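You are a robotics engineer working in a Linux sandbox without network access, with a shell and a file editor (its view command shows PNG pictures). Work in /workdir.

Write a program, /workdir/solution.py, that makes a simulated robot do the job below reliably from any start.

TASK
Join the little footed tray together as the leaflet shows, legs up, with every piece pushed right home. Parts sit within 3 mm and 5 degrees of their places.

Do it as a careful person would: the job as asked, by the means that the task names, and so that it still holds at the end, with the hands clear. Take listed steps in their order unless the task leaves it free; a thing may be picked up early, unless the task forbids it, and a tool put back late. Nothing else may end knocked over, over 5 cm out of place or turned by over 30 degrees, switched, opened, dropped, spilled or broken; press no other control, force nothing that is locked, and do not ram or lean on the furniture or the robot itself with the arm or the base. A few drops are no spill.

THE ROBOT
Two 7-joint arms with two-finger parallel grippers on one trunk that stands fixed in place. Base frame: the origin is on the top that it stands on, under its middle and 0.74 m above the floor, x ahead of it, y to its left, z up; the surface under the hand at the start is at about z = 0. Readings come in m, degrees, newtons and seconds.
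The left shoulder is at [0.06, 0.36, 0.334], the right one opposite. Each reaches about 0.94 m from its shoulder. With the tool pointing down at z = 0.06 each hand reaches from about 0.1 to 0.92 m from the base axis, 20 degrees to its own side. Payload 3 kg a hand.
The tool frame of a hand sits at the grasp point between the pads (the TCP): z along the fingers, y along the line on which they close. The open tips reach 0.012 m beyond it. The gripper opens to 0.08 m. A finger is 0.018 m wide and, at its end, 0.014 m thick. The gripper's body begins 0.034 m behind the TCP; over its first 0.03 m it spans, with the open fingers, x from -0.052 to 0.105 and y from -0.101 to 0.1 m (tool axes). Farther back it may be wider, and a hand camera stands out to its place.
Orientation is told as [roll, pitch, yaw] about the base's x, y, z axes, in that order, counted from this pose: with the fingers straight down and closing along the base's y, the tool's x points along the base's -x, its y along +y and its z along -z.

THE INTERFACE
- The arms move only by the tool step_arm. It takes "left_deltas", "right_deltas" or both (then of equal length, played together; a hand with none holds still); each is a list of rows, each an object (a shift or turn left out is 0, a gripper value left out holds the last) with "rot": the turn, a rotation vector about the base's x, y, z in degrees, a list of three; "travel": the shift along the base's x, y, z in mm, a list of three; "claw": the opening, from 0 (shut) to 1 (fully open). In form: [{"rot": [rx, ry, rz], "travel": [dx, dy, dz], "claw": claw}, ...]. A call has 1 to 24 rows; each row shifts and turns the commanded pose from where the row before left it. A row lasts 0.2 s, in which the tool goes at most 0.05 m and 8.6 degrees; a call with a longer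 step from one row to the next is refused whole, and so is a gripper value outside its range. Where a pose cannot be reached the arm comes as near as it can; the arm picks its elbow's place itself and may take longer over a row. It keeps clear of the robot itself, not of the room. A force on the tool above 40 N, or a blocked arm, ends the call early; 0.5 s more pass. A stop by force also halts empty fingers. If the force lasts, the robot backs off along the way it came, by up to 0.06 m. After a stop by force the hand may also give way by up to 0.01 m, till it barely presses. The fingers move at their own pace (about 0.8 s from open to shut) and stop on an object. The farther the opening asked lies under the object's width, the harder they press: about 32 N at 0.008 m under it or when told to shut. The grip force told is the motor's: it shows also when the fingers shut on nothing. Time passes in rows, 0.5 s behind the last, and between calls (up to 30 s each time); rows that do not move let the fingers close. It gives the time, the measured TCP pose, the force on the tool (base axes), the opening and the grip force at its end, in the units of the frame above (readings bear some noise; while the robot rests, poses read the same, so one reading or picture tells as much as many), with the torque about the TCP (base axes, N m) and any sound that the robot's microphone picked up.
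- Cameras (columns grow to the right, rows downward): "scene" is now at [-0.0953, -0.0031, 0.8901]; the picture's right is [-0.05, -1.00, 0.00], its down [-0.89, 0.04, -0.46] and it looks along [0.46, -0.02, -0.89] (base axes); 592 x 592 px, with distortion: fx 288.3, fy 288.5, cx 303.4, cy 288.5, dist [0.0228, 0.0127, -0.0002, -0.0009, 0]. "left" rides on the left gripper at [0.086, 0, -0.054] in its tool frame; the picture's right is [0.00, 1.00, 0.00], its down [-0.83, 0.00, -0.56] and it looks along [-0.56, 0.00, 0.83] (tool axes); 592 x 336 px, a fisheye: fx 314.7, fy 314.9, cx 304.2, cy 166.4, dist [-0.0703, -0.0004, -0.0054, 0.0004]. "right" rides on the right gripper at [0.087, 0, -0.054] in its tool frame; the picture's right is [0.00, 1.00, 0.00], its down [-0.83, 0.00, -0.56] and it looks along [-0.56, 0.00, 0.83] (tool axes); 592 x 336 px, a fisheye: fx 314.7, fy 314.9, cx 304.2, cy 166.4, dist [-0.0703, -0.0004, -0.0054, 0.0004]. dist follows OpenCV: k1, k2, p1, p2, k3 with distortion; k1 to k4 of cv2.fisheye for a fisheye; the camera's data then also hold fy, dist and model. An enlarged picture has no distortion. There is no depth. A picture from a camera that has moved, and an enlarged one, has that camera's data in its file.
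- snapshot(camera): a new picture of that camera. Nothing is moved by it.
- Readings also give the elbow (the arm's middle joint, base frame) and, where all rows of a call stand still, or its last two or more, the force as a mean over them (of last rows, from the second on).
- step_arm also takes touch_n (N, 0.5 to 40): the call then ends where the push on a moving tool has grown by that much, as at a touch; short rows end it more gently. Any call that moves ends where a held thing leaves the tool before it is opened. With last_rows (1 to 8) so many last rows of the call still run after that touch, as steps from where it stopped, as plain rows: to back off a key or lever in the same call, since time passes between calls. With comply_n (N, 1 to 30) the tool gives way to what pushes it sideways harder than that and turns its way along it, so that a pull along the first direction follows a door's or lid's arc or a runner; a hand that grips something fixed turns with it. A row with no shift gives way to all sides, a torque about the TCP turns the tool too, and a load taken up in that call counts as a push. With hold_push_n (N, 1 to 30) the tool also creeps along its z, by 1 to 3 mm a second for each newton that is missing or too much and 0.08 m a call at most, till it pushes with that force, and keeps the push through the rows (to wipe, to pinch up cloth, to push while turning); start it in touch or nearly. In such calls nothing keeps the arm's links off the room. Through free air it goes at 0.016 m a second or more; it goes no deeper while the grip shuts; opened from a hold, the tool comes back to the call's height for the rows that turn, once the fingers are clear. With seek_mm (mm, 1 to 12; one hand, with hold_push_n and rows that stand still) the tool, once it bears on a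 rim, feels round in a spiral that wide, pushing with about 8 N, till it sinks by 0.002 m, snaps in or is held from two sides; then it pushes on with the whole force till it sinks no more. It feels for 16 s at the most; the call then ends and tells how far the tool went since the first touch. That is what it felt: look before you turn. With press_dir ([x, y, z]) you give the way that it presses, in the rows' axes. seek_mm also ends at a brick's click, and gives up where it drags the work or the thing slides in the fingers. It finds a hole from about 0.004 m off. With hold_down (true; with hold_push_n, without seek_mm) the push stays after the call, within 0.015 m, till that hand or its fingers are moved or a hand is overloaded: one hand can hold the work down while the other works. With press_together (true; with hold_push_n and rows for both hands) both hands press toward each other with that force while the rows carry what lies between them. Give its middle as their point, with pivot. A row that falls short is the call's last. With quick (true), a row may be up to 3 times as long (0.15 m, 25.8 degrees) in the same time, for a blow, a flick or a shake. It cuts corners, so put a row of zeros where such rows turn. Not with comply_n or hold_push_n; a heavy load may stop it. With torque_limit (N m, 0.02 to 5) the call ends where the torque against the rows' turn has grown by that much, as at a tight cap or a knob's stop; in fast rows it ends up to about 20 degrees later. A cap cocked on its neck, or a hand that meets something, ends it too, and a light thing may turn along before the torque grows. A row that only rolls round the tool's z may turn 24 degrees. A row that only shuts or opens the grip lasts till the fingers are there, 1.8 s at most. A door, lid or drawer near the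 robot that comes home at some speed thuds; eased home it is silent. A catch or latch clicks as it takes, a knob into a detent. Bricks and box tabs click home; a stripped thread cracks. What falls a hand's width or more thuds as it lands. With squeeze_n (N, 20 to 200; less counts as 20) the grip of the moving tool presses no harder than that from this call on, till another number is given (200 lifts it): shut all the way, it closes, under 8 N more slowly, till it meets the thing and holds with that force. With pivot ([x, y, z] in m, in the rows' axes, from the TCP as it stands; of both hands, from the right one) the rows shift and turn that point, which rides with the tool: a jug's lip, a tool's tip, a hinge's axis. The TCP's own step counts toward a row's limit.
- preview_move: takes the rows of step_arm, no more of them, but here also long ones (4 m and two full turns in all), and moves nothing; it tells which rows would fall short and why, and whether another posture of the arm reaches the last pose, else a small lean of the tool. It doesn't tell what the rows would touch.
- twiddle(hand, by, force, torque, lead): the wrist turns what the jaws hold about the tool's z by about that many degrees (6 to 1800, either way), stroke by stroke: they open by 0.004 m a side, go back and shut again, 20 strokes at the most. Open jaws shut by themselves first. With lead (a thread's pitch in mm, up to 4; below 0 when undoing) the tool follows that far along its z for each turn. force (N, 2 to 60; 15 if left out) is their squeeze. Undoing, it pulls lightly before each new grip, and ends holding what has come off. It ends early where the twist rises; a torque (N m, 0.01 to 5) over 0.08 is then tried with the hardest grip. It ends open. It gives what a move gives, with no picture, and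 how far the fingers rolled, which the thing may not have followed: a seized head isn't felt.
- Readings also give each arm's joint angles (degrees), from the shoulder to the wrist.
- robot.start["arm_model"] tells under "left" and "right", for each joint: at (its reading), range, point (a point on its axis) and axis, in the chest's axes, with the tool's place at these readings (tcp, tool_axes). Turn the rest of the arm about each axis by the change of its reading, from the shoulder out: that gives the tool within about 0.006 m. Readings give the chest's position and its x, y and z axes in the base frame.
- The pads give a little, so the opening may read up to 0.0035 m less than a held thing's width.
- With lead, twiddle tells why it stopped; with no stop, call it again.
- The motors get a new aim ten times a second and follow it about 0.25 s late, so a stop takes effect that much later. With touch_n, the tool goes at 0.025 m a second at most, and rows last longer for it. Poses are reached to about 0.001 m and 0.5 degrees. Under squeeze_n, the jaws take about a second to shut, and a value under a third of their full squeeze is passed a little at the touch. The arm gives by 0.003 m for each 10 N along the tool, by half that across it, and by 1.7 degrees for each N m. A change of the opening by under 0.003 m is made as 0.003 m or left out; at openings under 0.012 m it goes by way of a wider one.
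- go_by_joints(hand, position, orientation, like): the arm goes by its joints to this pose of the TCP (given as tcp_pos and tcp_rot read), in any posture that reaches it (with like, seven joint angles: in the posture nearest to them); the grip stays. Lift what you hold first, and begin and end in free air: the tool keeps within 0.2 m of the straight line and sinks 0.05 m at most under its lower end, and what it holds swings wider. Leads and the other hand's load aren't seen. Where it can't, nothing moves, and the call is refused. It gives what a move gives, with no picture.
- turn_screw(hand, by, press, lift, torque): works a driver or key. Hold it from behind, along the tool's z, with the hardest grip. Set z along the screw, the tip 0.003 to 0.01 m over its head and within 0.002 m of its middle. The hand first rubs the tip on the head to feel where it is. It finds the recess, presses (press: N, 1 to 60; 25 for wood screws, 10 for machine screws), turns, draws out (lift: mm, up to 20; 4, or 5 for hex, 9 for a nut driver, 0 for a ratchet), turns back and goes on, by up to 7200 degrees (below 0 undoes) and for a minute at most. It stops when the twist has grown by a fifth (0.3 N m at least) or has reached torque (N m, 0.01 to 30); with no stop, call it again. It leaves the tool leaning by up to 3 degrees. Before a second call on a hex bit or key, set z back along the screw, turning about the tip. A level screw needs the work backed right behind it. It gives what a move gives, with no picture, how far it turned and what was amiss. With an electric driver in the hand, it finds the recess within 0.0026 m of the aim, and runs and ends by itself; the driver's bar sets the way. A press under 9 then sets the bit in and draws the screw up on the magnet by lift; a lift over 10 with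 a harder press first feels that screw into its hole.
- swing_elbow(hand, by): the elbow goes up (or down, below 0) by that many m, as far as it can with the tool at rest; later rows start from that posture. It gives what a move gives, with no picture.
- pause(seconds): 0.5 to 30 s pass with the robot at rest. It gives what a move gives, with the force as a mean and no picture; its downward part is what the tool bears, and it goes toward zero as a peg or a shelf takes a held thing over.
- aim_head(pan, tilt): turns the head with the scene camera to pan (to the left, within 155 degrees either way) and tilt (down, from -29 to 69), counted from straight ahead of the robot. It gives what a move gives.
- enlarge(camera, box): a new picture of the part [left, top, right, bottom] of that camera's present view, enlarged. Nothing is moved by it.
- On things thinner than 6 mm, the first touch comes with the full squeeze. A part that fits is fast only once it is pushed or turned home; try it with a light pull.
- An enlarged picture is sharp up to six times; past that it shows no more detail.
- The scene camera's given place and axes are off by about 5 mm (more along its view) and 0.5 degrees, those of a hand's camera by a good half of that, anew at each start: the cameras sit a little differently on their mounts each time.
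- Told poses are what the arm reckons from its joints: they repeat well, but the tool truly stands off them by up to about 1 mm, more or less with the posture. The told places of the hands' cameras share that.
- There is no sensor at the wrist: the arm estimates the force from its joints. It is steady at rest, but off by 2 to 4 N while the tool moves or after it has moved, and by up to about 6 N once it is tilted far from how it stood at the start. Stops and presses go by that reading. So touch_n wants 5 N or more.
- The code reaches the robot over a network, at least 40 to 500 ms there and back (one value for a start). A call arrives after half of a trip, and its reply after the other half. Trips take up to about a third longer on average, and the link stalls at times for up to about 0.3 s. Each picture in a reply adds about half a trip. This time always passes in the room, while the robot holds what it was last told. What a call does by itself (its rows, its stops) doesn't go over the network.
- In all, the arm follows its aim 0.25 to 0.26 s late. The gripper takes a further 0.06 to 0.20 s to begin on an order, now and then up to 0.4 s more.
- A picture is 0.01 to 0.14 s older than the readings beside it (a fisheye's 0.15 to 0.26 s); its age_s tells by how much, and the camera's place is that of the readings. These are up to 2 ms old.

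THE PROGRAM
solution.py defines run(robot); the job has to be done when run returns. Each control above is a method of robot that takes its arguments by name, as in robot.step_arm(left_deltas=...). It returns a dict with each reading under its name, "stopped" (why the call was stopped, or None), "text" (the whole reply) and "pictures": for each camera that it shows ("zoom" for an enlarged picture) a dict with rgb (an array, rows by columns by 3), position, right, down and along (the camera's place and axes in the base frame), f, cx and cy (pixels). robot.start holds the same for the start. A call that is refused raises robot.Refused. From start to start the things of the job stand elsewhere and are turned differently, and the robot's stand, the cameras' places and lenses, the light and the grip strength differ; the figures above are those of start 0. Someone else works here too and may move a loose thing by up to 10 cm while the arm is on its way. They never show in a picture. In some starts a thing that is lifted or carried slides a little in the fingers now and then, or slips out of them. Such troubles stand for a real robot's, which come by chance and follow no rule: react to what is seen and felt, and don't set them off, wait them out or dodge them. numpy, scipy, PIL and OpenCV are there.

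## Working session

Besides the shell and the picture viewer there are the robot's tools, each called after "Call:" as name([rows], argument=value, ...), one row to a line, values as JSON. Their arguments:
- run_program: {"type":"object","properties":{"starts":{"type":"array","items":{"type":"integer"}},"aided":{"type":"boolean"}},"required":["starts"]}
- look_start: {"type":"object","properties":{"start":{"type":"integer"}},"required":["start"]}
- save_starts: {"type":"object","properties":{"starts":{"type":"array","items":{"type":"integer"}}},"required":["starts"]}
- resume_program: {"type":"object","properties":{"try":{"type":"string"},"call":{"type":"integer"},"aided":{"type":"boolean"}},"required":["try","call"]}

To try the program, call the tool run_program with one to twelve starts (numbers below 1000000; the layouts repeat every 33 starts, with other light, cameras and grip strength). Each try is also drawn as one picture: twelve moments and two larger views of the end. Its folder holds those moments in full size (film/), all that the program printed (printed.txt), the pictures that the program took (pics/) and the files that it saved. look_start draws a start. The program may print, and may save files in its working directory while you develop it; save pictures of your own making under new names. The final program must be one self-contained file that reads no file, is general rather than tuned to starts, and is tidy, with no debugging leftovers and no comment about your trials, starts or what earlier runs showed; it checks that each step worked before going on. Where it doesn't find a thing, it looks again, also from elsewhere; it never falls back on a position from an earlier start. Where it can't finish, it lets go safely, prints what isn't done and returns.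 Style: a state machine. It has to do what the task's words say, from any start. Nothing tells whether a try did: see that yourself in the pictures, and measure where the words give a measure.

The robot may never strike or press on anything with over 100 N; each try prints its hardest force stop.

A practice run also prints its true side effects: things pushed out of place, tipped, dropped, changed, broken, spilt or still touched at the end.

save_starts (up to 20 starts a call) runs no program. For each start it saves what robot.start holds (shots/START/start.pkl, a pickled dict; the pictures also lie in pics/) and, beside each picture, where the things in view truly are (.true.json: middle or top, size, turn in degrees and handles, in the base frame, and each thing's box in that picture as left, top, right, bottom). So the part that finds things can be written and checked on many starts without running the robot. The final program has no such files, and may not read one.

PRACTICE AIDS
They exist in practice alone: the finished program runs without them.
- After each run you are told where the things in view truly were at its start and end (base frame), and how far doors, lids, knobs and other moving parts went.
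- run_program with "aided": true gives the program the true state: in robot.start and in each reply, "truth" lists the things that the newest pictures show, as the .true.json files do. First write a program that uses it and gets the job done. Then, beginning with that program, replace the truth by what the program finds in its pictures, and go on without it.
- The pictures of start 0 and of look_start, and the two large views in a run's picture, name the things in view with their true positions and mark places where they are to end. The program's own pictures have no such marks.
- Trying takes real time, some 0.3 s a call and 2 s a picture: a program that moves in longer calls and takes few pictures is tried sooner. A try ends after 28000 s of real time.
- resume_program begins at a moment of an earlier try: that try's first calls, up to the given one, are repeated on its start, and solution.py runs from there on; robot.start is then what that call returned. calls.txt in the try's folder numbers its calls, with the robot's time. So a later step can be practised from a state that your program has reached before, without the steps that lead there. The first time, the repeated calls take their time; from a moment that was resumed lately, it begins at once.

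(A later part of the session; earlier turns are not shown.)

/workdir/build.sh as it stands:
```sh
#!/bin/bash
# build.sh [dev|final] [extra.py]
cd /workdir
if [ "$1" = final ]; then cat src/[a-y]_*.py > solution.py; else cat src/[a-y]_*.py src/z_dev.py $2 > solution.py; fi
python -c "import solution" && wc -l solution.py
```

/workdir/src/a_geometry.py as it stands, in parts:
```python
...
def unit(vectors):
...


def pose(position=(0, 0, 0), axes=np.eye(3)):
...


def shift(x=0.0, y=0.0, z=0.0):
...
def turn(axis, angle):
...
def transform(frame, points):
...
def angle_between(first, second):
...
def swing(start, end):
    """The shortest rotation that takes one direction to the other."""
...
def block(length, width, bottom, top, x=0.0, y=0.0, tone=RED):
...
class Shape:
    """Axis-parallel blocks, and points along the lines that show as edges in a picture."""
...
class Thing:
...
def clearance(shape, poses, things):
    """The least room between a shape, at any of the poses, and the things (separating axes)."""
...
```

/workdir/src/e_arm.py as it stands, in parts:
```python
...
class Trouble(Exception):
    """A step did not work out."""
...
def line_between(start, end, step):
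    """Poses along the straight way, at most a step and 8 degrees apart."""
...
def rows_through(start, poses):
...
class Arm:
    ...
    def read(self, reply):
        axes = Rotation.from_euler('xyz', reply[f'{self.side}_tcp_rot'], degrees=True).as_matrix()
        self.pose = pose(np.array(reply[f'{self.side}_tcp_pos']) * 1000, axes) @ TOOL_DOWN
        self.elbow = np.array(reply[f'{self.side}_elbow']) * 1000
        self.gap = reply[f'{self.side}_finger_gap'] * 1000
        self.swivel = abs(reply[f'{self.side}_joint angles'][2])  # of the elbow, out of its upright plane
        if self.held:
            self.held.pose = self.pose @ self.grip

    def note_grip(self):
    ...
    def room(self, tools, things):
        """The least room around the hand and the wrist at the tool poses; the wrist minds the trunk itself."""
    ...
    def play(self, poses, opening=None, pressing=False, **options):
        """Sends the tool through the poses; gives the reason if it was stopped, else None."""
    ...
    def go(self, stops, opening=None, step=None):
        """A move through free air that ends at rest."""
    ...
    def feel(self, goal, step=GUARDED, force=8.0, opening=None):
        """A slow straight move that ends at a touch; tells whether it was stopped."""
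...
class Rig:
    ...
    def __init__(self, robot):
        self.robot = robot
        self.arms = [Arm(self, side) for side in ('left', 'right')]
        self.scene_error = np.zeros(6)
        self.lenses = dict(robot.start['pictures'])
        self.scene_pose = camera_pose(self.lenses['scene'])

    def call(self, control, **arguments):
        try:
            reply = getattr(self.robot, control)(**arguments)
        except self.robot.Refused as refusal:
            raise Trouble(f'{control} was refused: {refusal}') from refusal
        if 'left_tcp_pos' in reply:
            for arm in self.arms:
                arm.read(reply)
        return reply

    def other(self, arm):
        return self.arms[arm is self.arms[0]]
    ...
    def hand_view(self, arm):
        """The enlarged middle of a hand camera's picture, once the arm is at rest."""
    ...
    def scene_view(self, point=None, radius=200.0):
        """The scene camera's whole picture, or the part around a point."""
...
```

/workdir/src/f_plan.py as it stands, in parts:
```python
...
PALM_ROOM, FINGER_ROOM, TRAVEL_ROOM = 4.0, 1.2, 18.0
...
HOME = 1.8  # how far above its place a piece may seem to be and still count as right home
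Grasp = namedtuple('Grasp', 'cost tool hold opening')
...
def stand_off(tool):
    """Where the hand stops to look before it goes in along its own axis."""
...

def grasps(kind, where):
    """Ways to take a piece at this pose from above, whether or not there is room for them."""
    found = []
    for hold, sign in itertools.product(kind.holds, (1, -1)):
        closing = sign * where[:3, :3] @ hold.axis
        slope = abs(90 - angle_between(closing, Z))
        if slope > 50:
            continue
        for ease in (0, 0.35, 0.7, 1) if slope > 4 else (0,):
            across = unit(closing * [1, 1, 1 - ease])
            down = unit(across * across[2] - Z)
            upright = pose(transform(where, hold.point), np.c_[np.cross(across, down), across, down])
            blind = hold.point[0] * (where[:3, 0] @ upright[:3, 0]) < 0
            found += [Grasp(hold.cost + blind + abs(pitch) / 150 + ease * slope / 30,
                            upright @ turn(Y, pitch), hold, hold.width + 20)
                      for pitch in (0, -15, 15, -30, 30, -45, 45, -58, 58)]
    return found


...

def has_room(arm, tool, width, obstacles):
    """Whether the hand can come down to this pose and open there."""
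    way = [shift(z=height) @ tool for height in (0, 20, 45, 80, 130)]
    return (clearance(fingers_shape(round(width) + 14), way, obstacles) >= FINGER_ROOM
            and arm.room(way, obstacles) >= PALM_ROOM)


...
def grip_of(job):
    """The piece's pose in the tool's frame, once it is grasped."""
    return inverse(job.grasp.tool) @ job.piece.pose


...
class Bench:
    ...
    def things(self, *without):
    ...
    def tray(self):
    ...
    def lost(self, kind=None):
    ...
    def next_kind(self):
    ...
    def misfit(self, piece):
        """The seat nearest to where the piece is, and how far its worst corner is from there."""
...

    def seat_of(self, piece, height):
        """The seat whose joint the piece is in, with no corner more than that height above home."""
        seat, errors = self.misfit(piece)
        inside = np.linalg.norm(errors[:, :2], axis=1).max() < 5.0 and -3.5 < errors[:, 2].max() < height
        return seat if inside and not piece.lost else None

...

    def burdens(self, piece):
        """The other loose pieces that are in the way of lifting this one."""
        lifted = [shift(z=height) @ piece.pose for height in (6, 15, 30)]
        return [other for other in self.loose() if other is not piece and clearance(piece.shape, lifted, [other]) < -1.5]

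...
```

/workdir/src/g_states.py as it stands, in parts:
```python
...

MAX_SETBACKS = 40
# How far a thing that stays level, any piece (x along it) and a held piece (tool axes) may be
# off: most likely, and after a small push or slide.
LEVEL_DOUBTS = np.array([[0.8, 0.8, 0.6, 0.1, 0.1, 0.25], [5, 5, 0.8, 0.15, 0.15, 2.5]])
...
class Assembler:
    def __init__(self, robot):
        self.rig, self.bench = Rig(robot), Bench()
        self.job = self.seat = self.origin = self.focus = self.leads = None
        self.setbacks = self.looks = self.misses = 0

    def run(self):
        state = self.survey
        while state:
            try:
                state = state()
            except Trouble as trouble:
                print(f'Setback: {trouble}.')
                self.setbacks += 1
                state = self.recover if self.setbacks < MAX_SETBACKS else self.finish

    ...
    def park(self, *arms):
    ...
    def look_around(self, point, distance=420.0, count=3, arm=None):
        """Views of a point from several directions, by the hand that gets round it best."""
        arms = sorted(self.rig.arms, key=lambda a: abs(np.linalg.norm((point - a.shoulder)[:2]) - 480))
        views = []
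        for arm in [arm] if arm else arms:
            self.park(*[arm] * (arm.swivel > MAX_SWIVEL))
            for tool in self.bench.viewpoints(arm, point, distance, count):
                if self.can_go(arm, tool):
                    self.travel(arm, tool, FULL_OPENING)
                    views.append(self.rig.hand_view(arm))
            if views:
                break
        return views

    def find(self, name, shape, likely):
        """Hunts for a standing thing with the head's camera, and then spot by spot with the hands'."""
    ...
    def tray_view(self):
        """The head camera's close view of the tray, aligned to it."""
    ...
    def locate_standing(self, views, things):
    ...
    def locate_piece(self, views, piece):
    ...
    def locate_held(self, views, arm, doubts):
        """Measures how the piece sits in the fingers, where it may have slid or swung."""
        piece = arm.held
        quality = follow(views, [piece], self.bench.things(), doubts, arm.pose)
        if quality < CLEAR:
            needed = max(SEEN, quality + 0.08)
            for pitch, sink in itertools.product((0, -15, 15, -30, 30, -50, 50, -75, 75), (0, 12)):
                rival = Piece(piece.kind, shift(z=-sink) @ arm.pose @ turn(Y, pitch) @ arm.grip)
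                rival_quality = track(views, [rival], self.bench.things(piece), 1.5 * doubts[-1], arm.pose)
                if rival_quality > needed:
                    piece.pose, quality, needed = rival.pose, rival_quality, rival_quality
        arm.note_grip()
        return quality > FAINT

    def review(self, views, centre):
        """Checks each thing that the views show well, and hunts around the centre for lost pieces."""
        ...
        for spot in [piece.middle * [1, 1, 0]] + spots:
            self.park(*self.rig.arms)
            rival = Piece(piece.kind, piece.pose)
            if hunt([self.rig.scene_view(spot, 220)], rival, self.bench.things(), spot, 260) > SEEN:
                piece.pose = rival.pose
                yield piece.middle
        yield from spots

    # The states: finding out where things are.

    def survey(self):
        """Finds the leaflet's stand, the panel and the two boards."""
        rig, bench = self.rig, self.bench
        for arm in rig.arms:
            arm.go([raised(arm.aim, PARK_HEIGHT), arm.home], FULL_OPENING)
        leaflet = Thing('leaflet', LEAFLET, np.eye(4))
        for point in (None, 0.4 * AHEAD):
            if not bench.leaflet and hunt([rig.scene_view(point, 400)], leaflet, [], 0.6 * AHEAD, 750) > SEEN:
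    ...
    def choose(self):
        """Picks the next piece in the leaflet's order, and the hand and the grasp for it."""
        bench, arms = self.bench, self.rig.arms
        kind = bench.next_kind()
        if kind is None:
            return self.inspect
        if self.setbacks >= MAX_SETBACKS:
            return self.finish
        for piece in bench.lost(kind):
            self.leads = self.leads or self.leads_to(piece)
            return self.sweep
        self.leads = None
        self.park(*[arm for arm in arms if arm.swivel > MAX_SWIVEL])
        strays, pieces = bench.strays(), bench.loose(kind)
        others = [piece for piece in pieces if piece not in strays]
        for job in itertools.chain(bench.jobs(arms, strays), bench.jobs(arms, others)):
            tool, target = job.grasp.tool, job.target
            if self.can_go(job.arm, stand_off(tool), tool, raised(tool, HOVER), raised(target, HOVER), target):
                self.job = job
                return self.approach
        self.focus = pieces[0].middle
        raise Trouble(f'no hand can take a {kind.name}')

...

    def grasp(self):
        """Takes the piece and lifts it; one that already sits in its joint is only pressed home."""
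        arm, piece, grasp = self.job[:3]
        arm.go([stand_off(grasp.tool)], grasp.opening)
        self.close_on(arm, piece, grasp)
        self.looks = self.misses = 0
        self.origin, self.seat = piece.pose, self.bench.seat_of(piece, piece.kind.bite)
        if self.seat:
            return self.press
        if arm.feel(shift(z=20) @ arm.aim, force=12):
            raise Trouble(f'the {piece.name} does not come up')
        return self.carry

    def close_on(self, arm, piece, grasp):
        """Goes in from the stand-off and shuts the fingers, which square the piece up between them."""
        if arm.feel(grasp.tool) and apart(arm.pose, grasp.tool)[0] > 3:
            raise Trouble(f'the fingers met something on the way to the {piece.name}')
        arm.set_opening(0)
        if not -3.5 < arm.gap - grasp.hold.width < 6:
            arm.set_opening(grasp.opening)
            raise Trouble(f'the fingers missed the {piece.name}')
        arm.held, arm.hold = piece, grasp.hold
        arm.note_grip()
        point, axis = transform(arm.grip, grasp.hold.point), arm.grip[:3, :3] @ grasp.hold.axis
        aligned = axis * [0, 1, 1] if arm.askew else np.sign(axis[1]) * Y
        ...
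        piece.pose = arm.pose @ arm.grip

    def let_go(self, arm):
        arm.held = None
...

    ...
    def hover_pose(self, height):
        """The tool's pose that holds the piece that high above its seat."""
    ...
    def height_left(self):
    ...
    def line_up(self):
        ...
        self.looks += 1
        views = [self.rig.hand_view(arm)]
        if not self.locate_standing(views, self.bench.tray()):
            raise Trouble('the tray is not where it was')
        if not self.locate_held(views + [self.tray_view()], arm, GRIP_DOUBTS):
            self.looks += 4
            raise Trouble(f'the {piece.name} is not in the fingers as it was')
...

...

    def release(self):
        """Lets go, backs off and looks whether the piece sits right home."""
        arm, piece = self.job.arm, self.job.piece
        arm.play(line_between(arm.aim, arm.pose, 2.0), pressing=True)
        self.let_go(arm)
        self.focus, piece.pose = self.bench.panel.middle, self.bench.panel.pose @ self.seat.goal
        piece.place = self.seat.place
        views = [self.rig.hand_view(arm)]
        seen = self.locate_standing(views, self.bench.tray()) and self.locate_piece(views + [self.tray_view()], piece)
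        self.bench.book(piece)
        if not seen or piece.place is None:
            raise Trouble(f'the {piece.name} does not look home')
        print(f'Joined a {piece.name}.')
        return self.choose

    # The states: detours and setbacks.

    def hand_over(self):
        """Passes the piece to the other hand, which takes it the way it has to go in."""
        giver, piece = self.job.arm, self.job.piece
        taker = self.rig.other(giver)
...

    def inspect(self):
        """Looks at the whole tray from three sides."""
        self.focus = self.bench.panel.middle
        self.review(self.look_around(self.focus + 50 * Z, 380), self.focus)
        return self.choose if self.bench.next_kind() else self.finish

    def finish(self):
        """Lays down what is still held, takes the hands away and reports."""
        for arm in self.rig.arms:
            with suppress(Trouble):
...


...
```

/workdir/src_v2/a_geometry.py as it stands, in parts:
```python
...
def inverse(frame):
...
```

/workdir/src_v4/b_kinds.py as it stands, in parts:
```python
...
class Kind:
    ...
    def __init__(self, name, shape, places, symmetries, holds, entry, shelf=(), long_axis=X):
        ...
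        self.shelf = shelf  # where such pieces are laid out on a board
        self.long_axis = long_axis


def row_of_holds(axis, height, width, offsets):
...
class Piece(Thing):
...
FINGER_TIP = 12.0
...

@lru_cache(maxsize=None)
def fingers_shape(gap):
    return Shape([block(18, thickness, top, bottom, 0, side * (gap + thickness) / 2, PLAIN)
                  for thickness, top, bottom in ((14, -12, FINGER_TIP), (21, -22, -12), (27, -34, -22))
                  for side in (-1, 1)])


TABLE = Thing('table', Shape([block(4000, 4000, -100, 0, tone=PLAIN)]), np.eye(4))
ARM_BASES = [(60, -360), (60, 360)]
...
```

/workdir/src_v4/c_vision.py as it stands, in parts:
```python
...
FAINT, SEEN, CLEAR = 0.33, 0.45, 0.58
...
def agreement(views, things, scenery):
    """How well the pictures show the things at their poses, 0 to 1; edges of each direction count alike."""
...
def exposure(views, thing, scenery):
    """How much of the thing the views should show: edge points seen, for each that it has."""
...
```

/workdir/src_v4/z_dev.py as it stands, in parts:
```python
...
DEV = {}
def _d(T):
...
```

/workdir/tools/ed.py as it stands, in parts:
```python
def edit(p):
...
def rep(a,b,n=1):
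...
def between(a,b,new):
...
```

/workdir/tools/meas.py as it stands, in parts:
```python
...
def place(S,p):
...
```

```bash
cd /workdir && cat src/z_dev.py tools/ed.py tools/dv.py tools/sh.py
```

```text
# ======== development hooks (not part of the final program) ========
import pickle, time, traceback, builtins
np.set_printoptions(precision=1, suppress=True, linewidth=200)
LOG = dict(pics=[], events=[])
DEV = {}
def _d(T):
    return '%s %s' % (T[:3, 3].round(1), Rotation.from_matrix(T[:3, :3]).as_euler('xyz', degrees=True).round(1))
def _world(A):
    b = A.bench
    return [(t.name, t.pose.copy(), getattr(t, 'place', None), getattr(t, 'lost', False), t.shape is LOADED_BOARD) for t in [b.panel, b.leaflet] + b.boards + b.pieces if t]
def _wrap(obj, name, after):
    f = getattr(obj, name)
    def g(*a, **k):
        r = f(*a, **k); after(r, *a, **k); return r
    setattr(obj, name, g)
def _hooks(A):
    rig = A.rig; G = globals(); n = [0]
    def pic(p, camera, box=None):
        LOG['pics'].append(dict(camera=camera, box=box, picture=p, state=DEV.get('state'), world=_world(A), mounts=[a.mount_error.copy() for a in rig.arms] + [rig.scene_error.copy()],
            arms=[(a.pose, a.gap, a.elbow, a.held and A.bench.pieces.index(a.held), a.grip) for a in rig.arms], truth=DEV.get('truth')))
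        print('   pic', len(LOG['pics']) - 1, camera)
    _wrap(rig, 'picture', pic)
    def call(r, control, **k):
        n[0] += 1
        if r.get('truth'): DEV['truth'] = r['truth']
        if 'clock' in r: DEV['clock'] = r['clock']
        if control == 'step_arm':
            a = rig.arms['right_deltas' in k]
            known = ('clock', 'left_', 'right_', 'chest', 'head')
            extra = [l for l in r['text'].split('\n') if l and not l.startswith(known) and 'joints allow a turn' not in l]
            if 'touch_n' in k or extra or DEV.get('state') in ('insert', 'grasp'):
                print('    %s %s F%s gap %.1f j%s %s' % (a.side[0], _d(a.pose @ TOOL_DOWN), np.array(r[a.side + '_force']), a.gap, np.array(r[a.side + '_joint angles'])[:3].round().astype(int), ' | '.join(extra)[:170]))
            if DEV.get('state') == 'insert' and a.held: print('      off', difference(A.bench.panel.pose @ A.seat.goal, a.held.pose).round(2).tolist(), 'view', round(heading(a.pose[:3, :3] @ HAND_CAMERA_AXIS)))
            for l in extra:
                if 'leant' in l or 'heard' in l: DEV['notes'].append('%.0f %s' % (r['clock'], l))
        if control == 'go_by_joints': print('    straighten', k['hand'], r[k['hand'] + '_joint angles'], r['stopped'])
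    _wrap(rig, 'call', call)
    for a in rig.arms:
        _wrap(a, 'reaches', lambda r, stops, a=a: r or print('   unreachable', a.side, [a.polar(s).round() for s in stops], a.strain(stops).round(2)))
    tr = G['track']
    def track(views, things, scenery, doubt, frame=None):
        t = things[0]; f = shift(*t.middle) if frame is None else frame; p = t.pose
        q = tr(views, things, scenery, doubt, frame)
        if not DEV.get('hunting'): print('   track', t.name, len(things), 'q %.2f' % q, difference(np.eye(4), inverse(f) @ t.pose @ inverse(p) @ f), 'sd', doubt[0])
        return q
    G['track'] = track
    hu = G['hunt']
    def hunt(views, thing, *a, **k):
        DEV['hunting'] = 1; t0 = time.time(); q = hu(views, thing, *a, **k); DEV['hunting'] = 0
        print('   hunt', thing.name, 'q %.2f' % q, _d(thing.pose @ lengthwise(thing)), '%.1fs' % (time.time() - t0)); return q
    G['hunt'] = hunt
    _wrap(A, 'calibrate', lambda r, *a: print('   mounts', [np.round(m, 2).tolist() for m in [x.mount_error for x in rig.arms] + [rig.scene_error]]))
    def mis(r, piece):
        if np.abs(r[1]).max() < 15: print('   misfit', piece.name, 'xy %.1f z %.1f..%.1f' % (np.linalg.norm(r[1][:, :2], axis=1).max(), r[1][:, 2].min(), r[1][:, 2].max()))
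    _wrap(Bench, 'misfit', lambda r, b, piece: mis(r, piece))
    _wrap(A, 'insert', lambda r: print('   height left %.1f' % A.height_left()))
    for name in STATES:
        def mk(name, f):
            def g(*a):
                DEV['state'] = name; j = A.job
                print('[%s] t=%.0f cpu=%.0f' % (name, DEV.get('clock', 0), time.process_time() - DEV['t0']), ('%s %s cost %.2f open %d place %s' % (j.arm.side, j.piece.name, j.grasp.cost, j.grasp.opening, j.place)) if name == 'approach' else '')
                if DEV.get('stop') and DEV['stop'](A, name): return None
                return f(*a)
            return g
        if hasattr(A, name): setattr(A, name, mk(name, getattr(A, name)))
STATES = 'survey calibrate sweep press withdraw step_aside drag search choose approach grasp carry line_up insert release hand_over set_down recover inspect finish find_tray nudge'.split()
def run(robot):
    DEV.clear(); DEV['notes'] = []; DEV['t0'] = time.process_time(); LOG['pics'].clear()
    out = open('log.txt', 'w'); tail = []
    def pr(*a, **k):
        s = ' '.join(str(x) for x in a); out.write(s + '\n'); out.flush()
        if s.startswith(('Setback', 'Not', 'The tray', 'Traceback')): tail.append(s)
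    globals()['print'] = pr
    globals()['MAX_SETBACKS'] = globals().get('_MAX', 6)
    A = Assembler(robot); _hooks(A); globals().get('_setup', lambda A: 0)(A)
    try:
        A.run()
    except Exception:
        pr(traceback.format_exc())
    LOG['world'] = _world(A); LOG['start'] = dict(robot.start)
    pickle.dump(LOG, open('log.pkl', 'wb'))
    builtins.print('\n'.join([t[:90] if t[0] == 'S' else t for t in tail[:4] + tail[4:][-2:]] + DEV['notes'][:3]))
def edit(p):
    global s,path
    path='/workdir/src/'+p; s=open(path).read()
def rep(a,b,n=1):
    global s
    assert s.count(a)==n,(s.count(a),a); s=s.replace(a,b); open(path,'w').write(s)
def between(a,b,new):
    global s
    i=s.index(a); j=s.index(b,i); s=s[:i]+new+s[j:]; open(path,'w').write(s)
# offline helpers: load the program's pieces and draw fits
import glob,pickle,sys,json,time
sys.path.insert(0,'/workdir/tools')
from mont import mont
exec(compile(''.join(open(f).read() for f in sorted(glob.glob('/workdir/src/[a-y]_*.py'))),'main','exec'))
np.set_printoptions(precision=2,suppress=True,linewidth=160)
def draw(view,things,scenery=(),scale=1):
    im=np.clip(view.image[...,:3],0,255).astype(np.uint8).copy()
    if scale!=1: im=cv2.resize(im,None,fx=scale,fy=scale,interpolation=cv2.INTER_CUBIC)
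    for e in visible_edges([view],list(things),list(scenery)):
        e.scan(3); m=e.likelihoods(np.zeros(len(e.points)),1.1).max(1)
        for u,k in zip(e.pixels,m):
            u=(u+.5)*scale-.5
            cv2.circle(im,(int(u[0]*16),int(u[1]*16)),16,(0,255,0) if k>.4 else (255,255,0) if k>.15 else (0,120,255),-1,cv2.LINE_AA,4)
    return im
def desc(T):
    return '%s rpy %s'%(T[:3,3].round(1),Rotation.from_matrix(T[:3,:3]).as_euler('xyz',degrees=True).round(2))
def ld(f): return pickle.load(open(f,'rb'))
def pic(f): return list(ld(f)['pictures'].values())[0]
def tool_of(s,h): return pose(np.array(s[h+'_tcp_pos'])*1000,Rotation.from_euler('xyz',s[h+'_tcp_rot'],degrees=True).as_matrix())@TOOL_DOWN
KINDS={k.name:k for k in LEAFLET_ORDER}
class FakeRobot:
    class Refused(Exception): pass
    def __init__(s,start): s.start=start if "pictures" in start else dict(start,pictures=ld("/workdir/shots/0/start.pkl")["pictures"])
_logs={}
def log_of(run):
    f=(glob.glob('/workdir/runs/%s/log.pkl'%run) or glob.glob('/workdir/runs/%s*/log.pkl'%run))[0]
    if f not in _logs: _logs[f]=ld(f)
    return _logs[f]
def bench_of(world):
    b=Bench()
    for name,T,place,lost,loaded in world:
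        if name=='panel': b.panel=Thing(name,PANEL,T.copy())
        elif name=='leaflet': b.leaflet=Thing(name,LEAFLET,T.copy())
        elif name=='board': b.boards.append(Thing(name,LOADED_BOARD if loaded else BOARD,T.copy()))
        else:
            p=Piece(KINDS[name],T.copy()); p.place=place; p.lost=lost; b.pieces.append(p)
    return b
def restore(run,i,wi=None,A=None):
    """Assembler and view as they were at picture i (world and mounts as at picture wi)"""
    L=log_of(run); e=L['pics'][i]; w=L['pics'][i if wi is None else wi]
    if A is None:
        A=Assembler(FakeRobot(L['start'])); A.bench=bench_of(w['world'])
        for m,x in zip([a.mount_error for a in A.rig.arms]+[A.rig.scene_error],w['mounts']): m[:]=x
    for a,(T,gap,el,held,grip) in zip(A.rig.arms,e['arms']):
        a.pose=a.aim=T; a.gap=gap; a.elbow=el; a.held=A.bench.pieces[held] if grip is not None and held is not None else None; a.grip=grip
    A.rig.picture=lambda *a:e["picture"]; A.rig.call=lambda *a,**k:None
    v=A.rig.scene_view() if e['camera']=='scene' else A.rig.hand_view(A.rig.arms[e["camera"]=="right"])
    return A,v
def show(run,ids,after=0,cols=2,scale=1,out='/workdir/view/a.png',dots=True):
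    ims=[]
    for i in ids:
        A,v=restore(run,i,min(i+after,len(log_of(run)['pics'])-1)); ims.append(draw(v,A.bench.things() if dots and A.bench.things() else [TABLE],scale=scale))
    mont(out,ims,cols,1)
exec(open('/workdir/tools/dv.py').read())
# sh.py run after cols scale ids...   (after<0: no dots)
show(sys.argv[1],[int(x) for x in sys.argv[5:]],max(int(sys.argv[2]),0),int(sys.argv[3]),float(sys.argv[4]),dots=int(sys.argv[2])>=0)
```

```bash
cd /workdir && cp -r src src_v5 && cat > /tmp/e1.py <<'EOF'
exec(open('/workdir/tools/ed.py').read())
edit('b_kinds.py')
rep("""        self.long_axis = long_axis
""","""        self.long_axis = long_axis
        self.footed = all(spin[2, 2] > 0 for spin in symmetries)  # it stands on a tongue or a tenon
""")
rep('''TABLE = Thing(''','''@lru_cache(maxsize=None)
def pad_shapes(gap):
    """The parts of the two pads that have to lie on a piece for a sure hold."""
    return [Shape([block(10, 2, -12, FINGER_TIP - 4.5, 0, side * gap / 2)]) for side in (-1, 1)]


TABLE = Thing(''')
edit('f_plan.py')
between('def grasps(kind, where):','def has_room(','''def righted(kind, where, hold):
    """The pose of a piece that leans in its holder or its joint, once the fingers have stood it up."""
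    closing = where[:3, :3] @ hold.axis
    if not kind.footed or where[2, 2] < 0.9 or hold.axis is Z:
        return where
    return pose(where[:3, 3], (swing(closing, closing * [1, 1, 0]) @ where)[:3, :3])


def squared(grip, hold, askew=False):
    """A piece's pose in the tool's frame, once the fingers have squared it up between them."""
    point, axis = transform(grip, hold.point), grip[:3, :3] @ hold.axis
    aligned = axis * [0, 1, 1] if askew else np.sign(axis[1]) * Y
    return shift(*point * [1, 0, 1]) @ swing(axis, aligned) @ shift(*-point) @ grip


def grasps(kind, where):
    """Ways to take a piece at this pose from above, whether or not there is room for them."""
    found = []
    for hold, sign in itertools.product(kind.holds, (1, -1)):
        frame = righted(kind, where, hold)
        closing = sign * frame[:3, :3] @ hold.axis
        slope = abs(90 - angle_between(closing, Z))
        if slope > 50:
            continue
        for ease in (0, 0.35, 0.7, 1) if slope > 4 else (0,):
            across = unit(closing * [1, 1, 1 - ease])
            down = unit(across * across[2] - Z)
            upright = pose(transform(frame, hold.point), np.c_[np.cross(across, down), across, down])
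            blind = hold.point[0] * (frame[:3, 0] @ upright[:3, 0]) < 0
            found += [Grasp(hold.cost + blind + abs(pitch) / 150 + ease * slope / 30,
                            upright @ turn(Y, pitch), hold, hold.width + 20)
                      for pitch in (0, -15, 15, -30, 30, -45, 45, -58, 58)]
    return found


def fitted_in(arm, grasp, piece, obstacles):
    """The grasp as deep and as wide open as there is room for; None if there is none."""
    width, pinched = grasp.hold.width, Piece(piece.kind, righted(piece.kind, piece.pose, grasp.hold))
    near = [thing for thing in obstacles if clearance(fingers_shape(50), grasp.tool, [thing]) < 60]
    for tool in (grasp.tool @ shift(z=-back) for back in range(15)):
        if (clearance(fingers_shape(width), tool, near) < FINGER_ROOM
                or any(clearance(pad, tool, [pinched]) > -0.2 for pad in pad_shapes(width))):
            continue
        way_in = [tool @ shift(z=-distance) for distance in (0, 15, 35, 60, 100)]
        for spare in (20, 30, 13, 8):
            if clearance(fingers_shape(width + spare), way_in, near + [piece]) >= FINGER_ROOM:
                way_out = [shift(z=height) @ tool for height in (30, 70, 130)]
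                if min(arm.room(way_in + way_out, obstacles), arm.room(way_in, [piece])) < PALM_ROOM:
                    return None
                return grasp._replace(tool=tool, opening=width + spare)
    return None


''')
rep('''    """The piece's pose in the tool's frame, once it is grasped."""
    return inverse(job.grasp.tool) @ job.piece.pose''','''    """The piece's pose in the tool's frame, once it is grasped."""
    return squared(inverse(job.grasp.tool) @ job.piece.pose, job.grasp.hold)''')
between('    def seat_of(self, piece, height):','    def burdens(','''    def seat_of(self, piece, height, top=np.inf):
        """The seat that the piece is in: no corner (up to its own height top) is more than height above home."""
        seat, errors = self.misfit(piece)
        errors = errors[piece.shape.corners[:, 2] < top]
        inside = np.linalg.norm(errors[:, :2], axis=1).max() < 5.0 and -3.5 < errors[:, 2].max() < height
        return seat if inside and not piece.lost else None

    def joint_of(self, piece):
        """The seat in whose joint a piece of the present step sticks, be it askew or not right home."""
        return self.seat_of(piece, piece.kind.bite, top=15) if piece.kind is self.next_kind() else None

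    def book(self, piece, height=HOME):
        """Notes whether the piece is joined: that is, whether it sits right home in a place."""
        seat, piece.place = self.seat_of(piece, height), None
        if seat:
            piece.place, piece.pose = seat.place, self.panel.pose @ seat.goal

''')
edit('e_arm.py')
rep("""        self.gap = reply[f'{self.side}_finger_gap'] * 1000
""","""        self.gap = reply[f'{self.side}_finger_gap'] * 1000
        self.load = -reply[f'{self.side}_force'][2]
""")
rep("""        self.scene_error = np.zeros(6)
""","""        self.scene_error = np.zeros(6)
        self.thuds = 0
""")
rep("""                arm.read(reply)
        return reply
""","""                arm.read(reply)
        self.thuds += 'thud' in reply['text']
        return reply
""")
EOF
python /tmp/e1.py; grep -h -o "heard[^|]*" runs/02[0-4]*/log.txt | sort | uniq -c | sort -rn | head; grep -h "thud" runs/*/log.txt | cut -c1-250 | head -5; ls runs | tail -12; ls runs/024_start18
```

```text
      2 heard: thud 
      1 heard: thud
    l [533.3 135.7 180.6] [  0.2   0.3 -88.2] F[ 0.4  2.6 -0.2] gap 0.0 heard: thud | stopped in row 12 (left hand): the held thing left the tool; the commanded pose is now the measured one
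    r [476.3 194.5 180.1] [ -0.4   0.3 137.6] F[-0.6  1.6 -0.8] gap 0.0 j[17 44 46] heard: thud | stopped in row 12 (right hand): the held thing left the tool; the commanded pose is now the measured one
    r [542.5 -60.  180.1] [-0.3  0.2 85.3] F[ 0.5 -0.7  0.2] gap 0.0 j[ 5 17 27] heard: thud | stopped in row 7 (right hand): the held thing left the tool; the commanded pose is now the measured one
    l [443.7  41.4 106.3] [  0.2   0.1 -93.5] F[1.  2.5 9. ] gap 15.9 j[ 9 18 29] heard: thud
    r [ 642.9 -153.8  192.6] [10.4  1.6 93. ] F[ 0.1 -2.8 -0.6] gap 0.0 j[-18  34  44] heard: thud | stops so far: 1, the hardest at 50 N | stopped in row 4 (right hand): the held thing left the tool; the commanded pose is now the measured one
022_start9
023_start24
024_start13
024_start16
024_start17
024_start18
024_start19
024_start22
024_start24
024_start25
024_start26
024_start27
calls.txt
film
film.png
log.pkl
log.txt
pics
printed.txt
solution.py
```

```bash
cd /workdir && cat > /tmp/e2.py <<'EOF'
exec(open('/workdir/tools/ed.py').read())
edit('g_states.py')
rep("""        self.job = self.seat = self.origin = self.focus = self.leads = None
""","""        self.job = self.seat = self.origin = self.focus = self.leads = self.inspected = None
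""")
rep("""            except Trouble as trouble:
""","""            except FAILURES as trouble:
""")
rep("""MAX_SETBACKS = 40
""","""MAX_SETBACKS = 40
FAILURES = (Trouble, ValueError, IndexError, cv2.error)  # a step that did not work, or a fit that broke down
""")
rep("""            if views:
                break
        return views
""","""            if views:
                return views
        self.park(*self.rig.arms)
        return [self.rig.scene_view(point, 260)]
""")
rep('''        """Views of a point from several directions, by the hand that gets round it best."""''',
    '''        """Views of a point from several directions, by the hand that gets round it best, or else by the head."""''')
between("""        kind = bench.next_kind()
        if kind is None:""","        for piece in bench.lost(kind):","""        kind = bench.next_kind()
        if self.setbacks < MAX_SETBACKS and bench.tray()[1:] and self.inspected != self.news():
            return self.inspect
        if self.setbacks >= MAX_SETBACKS or kind is None:
            return self.finish
""")
rep("""    # The states: finding out where things are.
""","""    def news(self):
        \"\"\"What calls for a new look at the whole tray when it changes.\"\"\"
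        return self.bench.next_kind(), self.setbacks, self.rig.thuds

    # The states: finding out where things are.
""")
between("    def grasp(self):","    def close_on(",'''    def grasp(self):
        """Takes the piece and lifts it; one that already sticks in its joint is only set right and pressed home."""
        arm, piece, grasp = self.job[:3]
        arm.go([stand_off(grasp.tool)], grasp.opening)
        unladen = arm.load
        self.close_on(arm, piece, grasp)
        self.looks = self.misses = 0
        self.origin, self.seat = piece.pose, self.bench.joint_of(piece)
        if self.seat:
            arm.feel(self.hover_pose(self.height_left()), step=2.0, force=9)
            return self.press
        if arm.feel(shift(z=20) @ arm.aim, force=12) or arm.load - unladen > 4 + piece.failures / 2:
            if not arm.empty:
                arm.feel(self.origin @ inverse(arm.grip), step=4.0)
                self.let_go(arm)
            raise Trouble(f'the {piece.name} does not come up freely')
        return self.carry

''')
between("        arm.note_grip()\n        point, axis = transform(arm.grip","    def let_go(","""        arm.grip = squared(inverse(arm.pose) @ piece.pose, grasp.hold, arm.askew)
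        piece.pose = arm.pose @ arm.grip

""")
rep("""        if not self.locate_standing(views, self.bench.tray()):
            raise Trouble('the tray is not where it was')
""","""        if not self.locate_standing(views, self.bench.tray()):
            self.looks += 6
            raise Trouble('the tray is not where it was')
""")
between("    def release(self):","    # The states: detours and setbacks.",'''    def release(self):
        """Lets go, backs off and looks whether the piece sits right home, and the others still do."""
        arm, piece, bench = self.job.arm, self.job.piece, self.bench
        arm.play(line_between(arm.aim, arm.pose, 2.0), pressing=True)
        self.let_go(arm)
        self.focus, piece.pose, piece.place = bench.panel.middle, bench.panel.pose @ self.seat.goal, self.seat.place
        views = [self.rig.hand_view(arm)]
        seen = self.locate_standing(views, bench.tray())
        views.append(self.tray_view())
        piece.lost = not (seen and self.locate_piece(views, piece))
        bench.book(piece)
        if piece.place is None:
            raise Trouble(f'the {piece.name} does not look home')
        print(f'Joined a {piece.name}.')
        for other in bench.tray()[1:]:
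            if exposure(views, other, bench.things()) > 0.45 and agreement(views, [other], bench.things()) < FAINT:
                raise Trouble(f'a joined {other.name} is not where it was')
        return self.choose

''')
between("    def inspect(self):","    def finish(self):",'''    def inspect(self):
        """Looks at the whole tray from three sides."""
        self.focus, joined = self.bench.panel.middle, len(self.bench.tray())
        self.review(self.look_around(self.focus + 50 * Z, 380), self.focus)
        self.setbacks += len(self.bench.tray()) < joined
        self.inspected = self.news()
        return self.choose

''')
edit('z_dev.py')
rep("""                return f(*a)
""","""                try: return f(*a)
                except (ValueError, IndexError, cv2.error): print(traceback.format_exc()); raise
""")
EOF
python /tmp/e2.py; ./build.sh dev /tmp/x.py; cat /tmp/x.py; cat t19.py; cat tools/mc.py
```

```text
2049 solution.py
_MAX=10
src=open('/workdir/t4.py').read().split("if __name__")[0]; exec(src)
for n in map(int,sys.argv[1:]):
    A=Assembler(FakeRobot(n)); A.bench=b=truth_bench(n); out=[]
    while b.next_kind() and b.loose(b.next_kind()):
        j=next(b.jobs(A.rig.arms,b.loose(b.next_kind())),None)
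        if not j: out.append('none'); break
        seat=next(b.placements(j.arm,j.piece,grip_of(j),j.grasp.hold.width,j.place),[None])[0]
        s=max(lift_strain(j.arm,np.array([j.grasp.tool,j.target])))
        tag='' if seat else 'DETOUR'
        seat=seat or b.seats(j.piece.kind)[0]
        out.append('%s%s%.1f'%(tag,j.arm.side[0],s))
        j.piece.place=seat.place; j.piece.pose=b.panel.pose@seat.goal
    print(n,' '.join(out),flush=True)
# mc.py first last : random drop poses -> which plan
import sys
src=open('/workdir/t4.py').read().split("if __name__")[0]; exec(src)
def rest(b,piece,xy,rng):
    ob=[t for t in b.obstacles(piece) if t is not TRUNK]; model=lengthwise(piece); yaw=rng.uniform(0,360)
    def at(z,r,p): return shift(xy[0],xy[1],z)@turn(Z,yaw)@turn(Y,p)@turn(X,r)@inverse(model)
    ob=[t for t in ob if t is TABLE or np.linalg.norm(t.middle[:2]-xy)<330]
    def height(r,p):
        z=175.0
        for _ in range(40):
            c=clearance(piece.shape,at(z,r,p),ob)
            if c<0.15: break
            z-=c
        return z
    r=rng.choice([90,-90]) if 'apron' in piece.name else rng.choice([0,0,0,90]) ; p=0.0; z=height(r,p)
    if z<45 or rng.random()<1:
        for step in (16,8,8,4,4,2,1):
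            for dr,dp in ((0,1),(0,-1),(2,0),(-2,0)):
                while abs(p+dp*step)<60:
                    z2=height(r+dr*step,p+dp*step)
                    if z2<z-0.05: z,r,p=z2,r+dr*step,p+dp*step
                    else: break
    return at(z,r,p)
def stage(n,k):
    A=Assembler(FakeRobot(n)); A.bench=b=truth_bench(n)
    for _ in range(k):
        kind=b.next_kind(); s=b.seats(kind)[0]; p=b.loose(kind)[0]; p.place=s.place; p.pose=b.panel.pose@s.goal
    return A,b
def classify(A,b,p):
    arms=A.rig.arms; j=next(b.jobs(arms,[p]),None)
    if not j: return 'NONE',j
    if j.grasp.hold is None: return 'drag',j
    grip=inverse(j.grasp.tool)@j.piece.pose; w=j.grasp.hold.width
    if j.piece is not p: return 'blocker',j
    if j.place is not None: return 'direct' if max(j.arm.strain(np.array([j.grasp.tool,j.target])))<1.3 else 'hard',j
    return 'handover' if j.target[2,3]>150 else 'setdown',j
def case(i):
    rng=np.random.default_rng(i); n=int(rng.choice([0,2,3,4,5,6,7,8,9,11,12,13,16,17,18,19,22,25,26,27]))
    k=int(rng.integers(12)); A,b=stage(n,k); kind=b.next_kind(); p=b.loose(kind)[0]
    end=transform(b.panel.pose@b.seats(kind)[0].goal,p.shape.middle); xy=(p.middle+(end-p.middle)*rng.uniform(0,1))[:2]+rng.normal(0,35,2)
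    return A,b,p,xy,rng,n,k
if __name__=='__main__':
  import os
  os.makedirs('/tmp/mc',exist_ok=True)
  for i in range(int(sys.argv[1]),int(sys.argv[2])):
    try: A,b,p,xy,rng,n,k=case(i)
    except Exception as e: continue
    f='/tmp/mc/%d.npy'%i
    if not os.path.exists(f): np.save(f,rest(b,p,xy,rng))
    p.pose=np.load(f); t=time.time()
    c,j=classify(A,b,p); L=p.pose@lengthwise(p)
    print(i,c,p.name.replace(' ','_'),'n',n,'k',k,'z %.0f slope %.0f'%(p.middle[2],90-angle_between(L[:3,0],Z)),'stray' if p in b.strays() else '-','%.1fs'%(time.time()-t),flush=True)
```

```bash
cd /workdir && (time python t19.py 0 14 21 24 28 29 30 31 32) 2>&1 | tail -14 & cd /workdir && timeout 500 python tools/mc.py 0 120 > /tmp/mc_new.txt; wait; awk '{print $2}' /tmp/mc_new.txt | sort | uniq -c; grep NONE /tmp/mc_new.txt
```

```text
0 r0.0 l0.0 r0.0 l0.0 l0.0 r0.0 r0.0 l0.0 r0.0 l0.0 l0.4 r0.5
14 l0.2
21 l0.0
24 r0.1 l1.1 r0.2 DETOURl0.3 r0.0 l0.3 r0.4 l0.4 r0.3 l0.6 l0.5 l0.9
28 r0.0 l0.0 r0.0 l0.0 l0.0 r0.0 l0.0 r0.0 r0.0 r0.1 l0.4 r0.4
29 r0.0 l0.0 l0.0 r0.0 l0.0 r0.0 r0.0 l0.0 r0.1 l0.2 l0.3 r0.5
30 r0.1 l0.0 l0.0 r0.0 l0.0 r0.0 l0.0 l0.1 r0.0 l0.0 l0.1 r0.4
31 r0.0 l0.0 r0.0 l0.0 r0.0 l0.0 r0.0 l0.0 l0.0 r0.0 l0.1 l0.1
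32 r0.0 l0.0 l0.0 r0.0 r0.0 r0.0 l0.1 l0.0 r0.0 l0.0 r0.0 l0.5

real	0m5.705s
user	0m5.606s
sys	0m0.072s
      2 blocker
     74 direct
      4 drag
     33 handover
      2 hard
```

```bash
cd /workdir && cat > /tmp/drop.py <<'EOF'

_MAX=24
def _setup(A):
    """test harness: lets go of the carried piece at random points, to exercise the recovery"""
    seed=int(abs(A.rig.scene_pose[:3,3]).sum()*1e4)%100000+int(A.rig.lenses['scene']['rgb'].sum()%1000)
    rng=np.random.default_rng(seed); picks=set(rng.choice(13,3,replace=False)); count=[0]
    def mk(arm,play):
        def g(poses,opening=None,pressing=False,**o):
            if DEV.get('state')=='carry' and arm.held and len(poses)>9:
                count[0]+=1
                if count[0]-1 in picks:
                    k=int(rng.integers(2,min(len(poses)-3,19)))
                    rows=rows_through(arm.aim,poses[:k+3]); rows[k-1]['claw']=min(1,(arm.gap+25)/80)
                    A.rig.call('step_arm',**{arm.side+'_deltas':rows}); arm.aim=poses[k+2]
                    play([arm.aim]*2); play([arm.aim]*2,0); play([arm.aim]*3,0)
                    print('DROP',arm.held.name,_d(arm.pose),'gap',arm.gap); DEV['drops']=DEV.get('drops',[])+[arm.held.name]
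                    return 'test drop of a '+arm.held.name
            return play(poses,opening,pressing,**o)
        return g
    for arm in A.rig.arms: arm.play=mk(arm,arm.play)
EOF
cp /tmp/drop.py tools/drop_harness.py; ./build.sh dev /tmp/drop.py
```

```text
2068 solution.py
```

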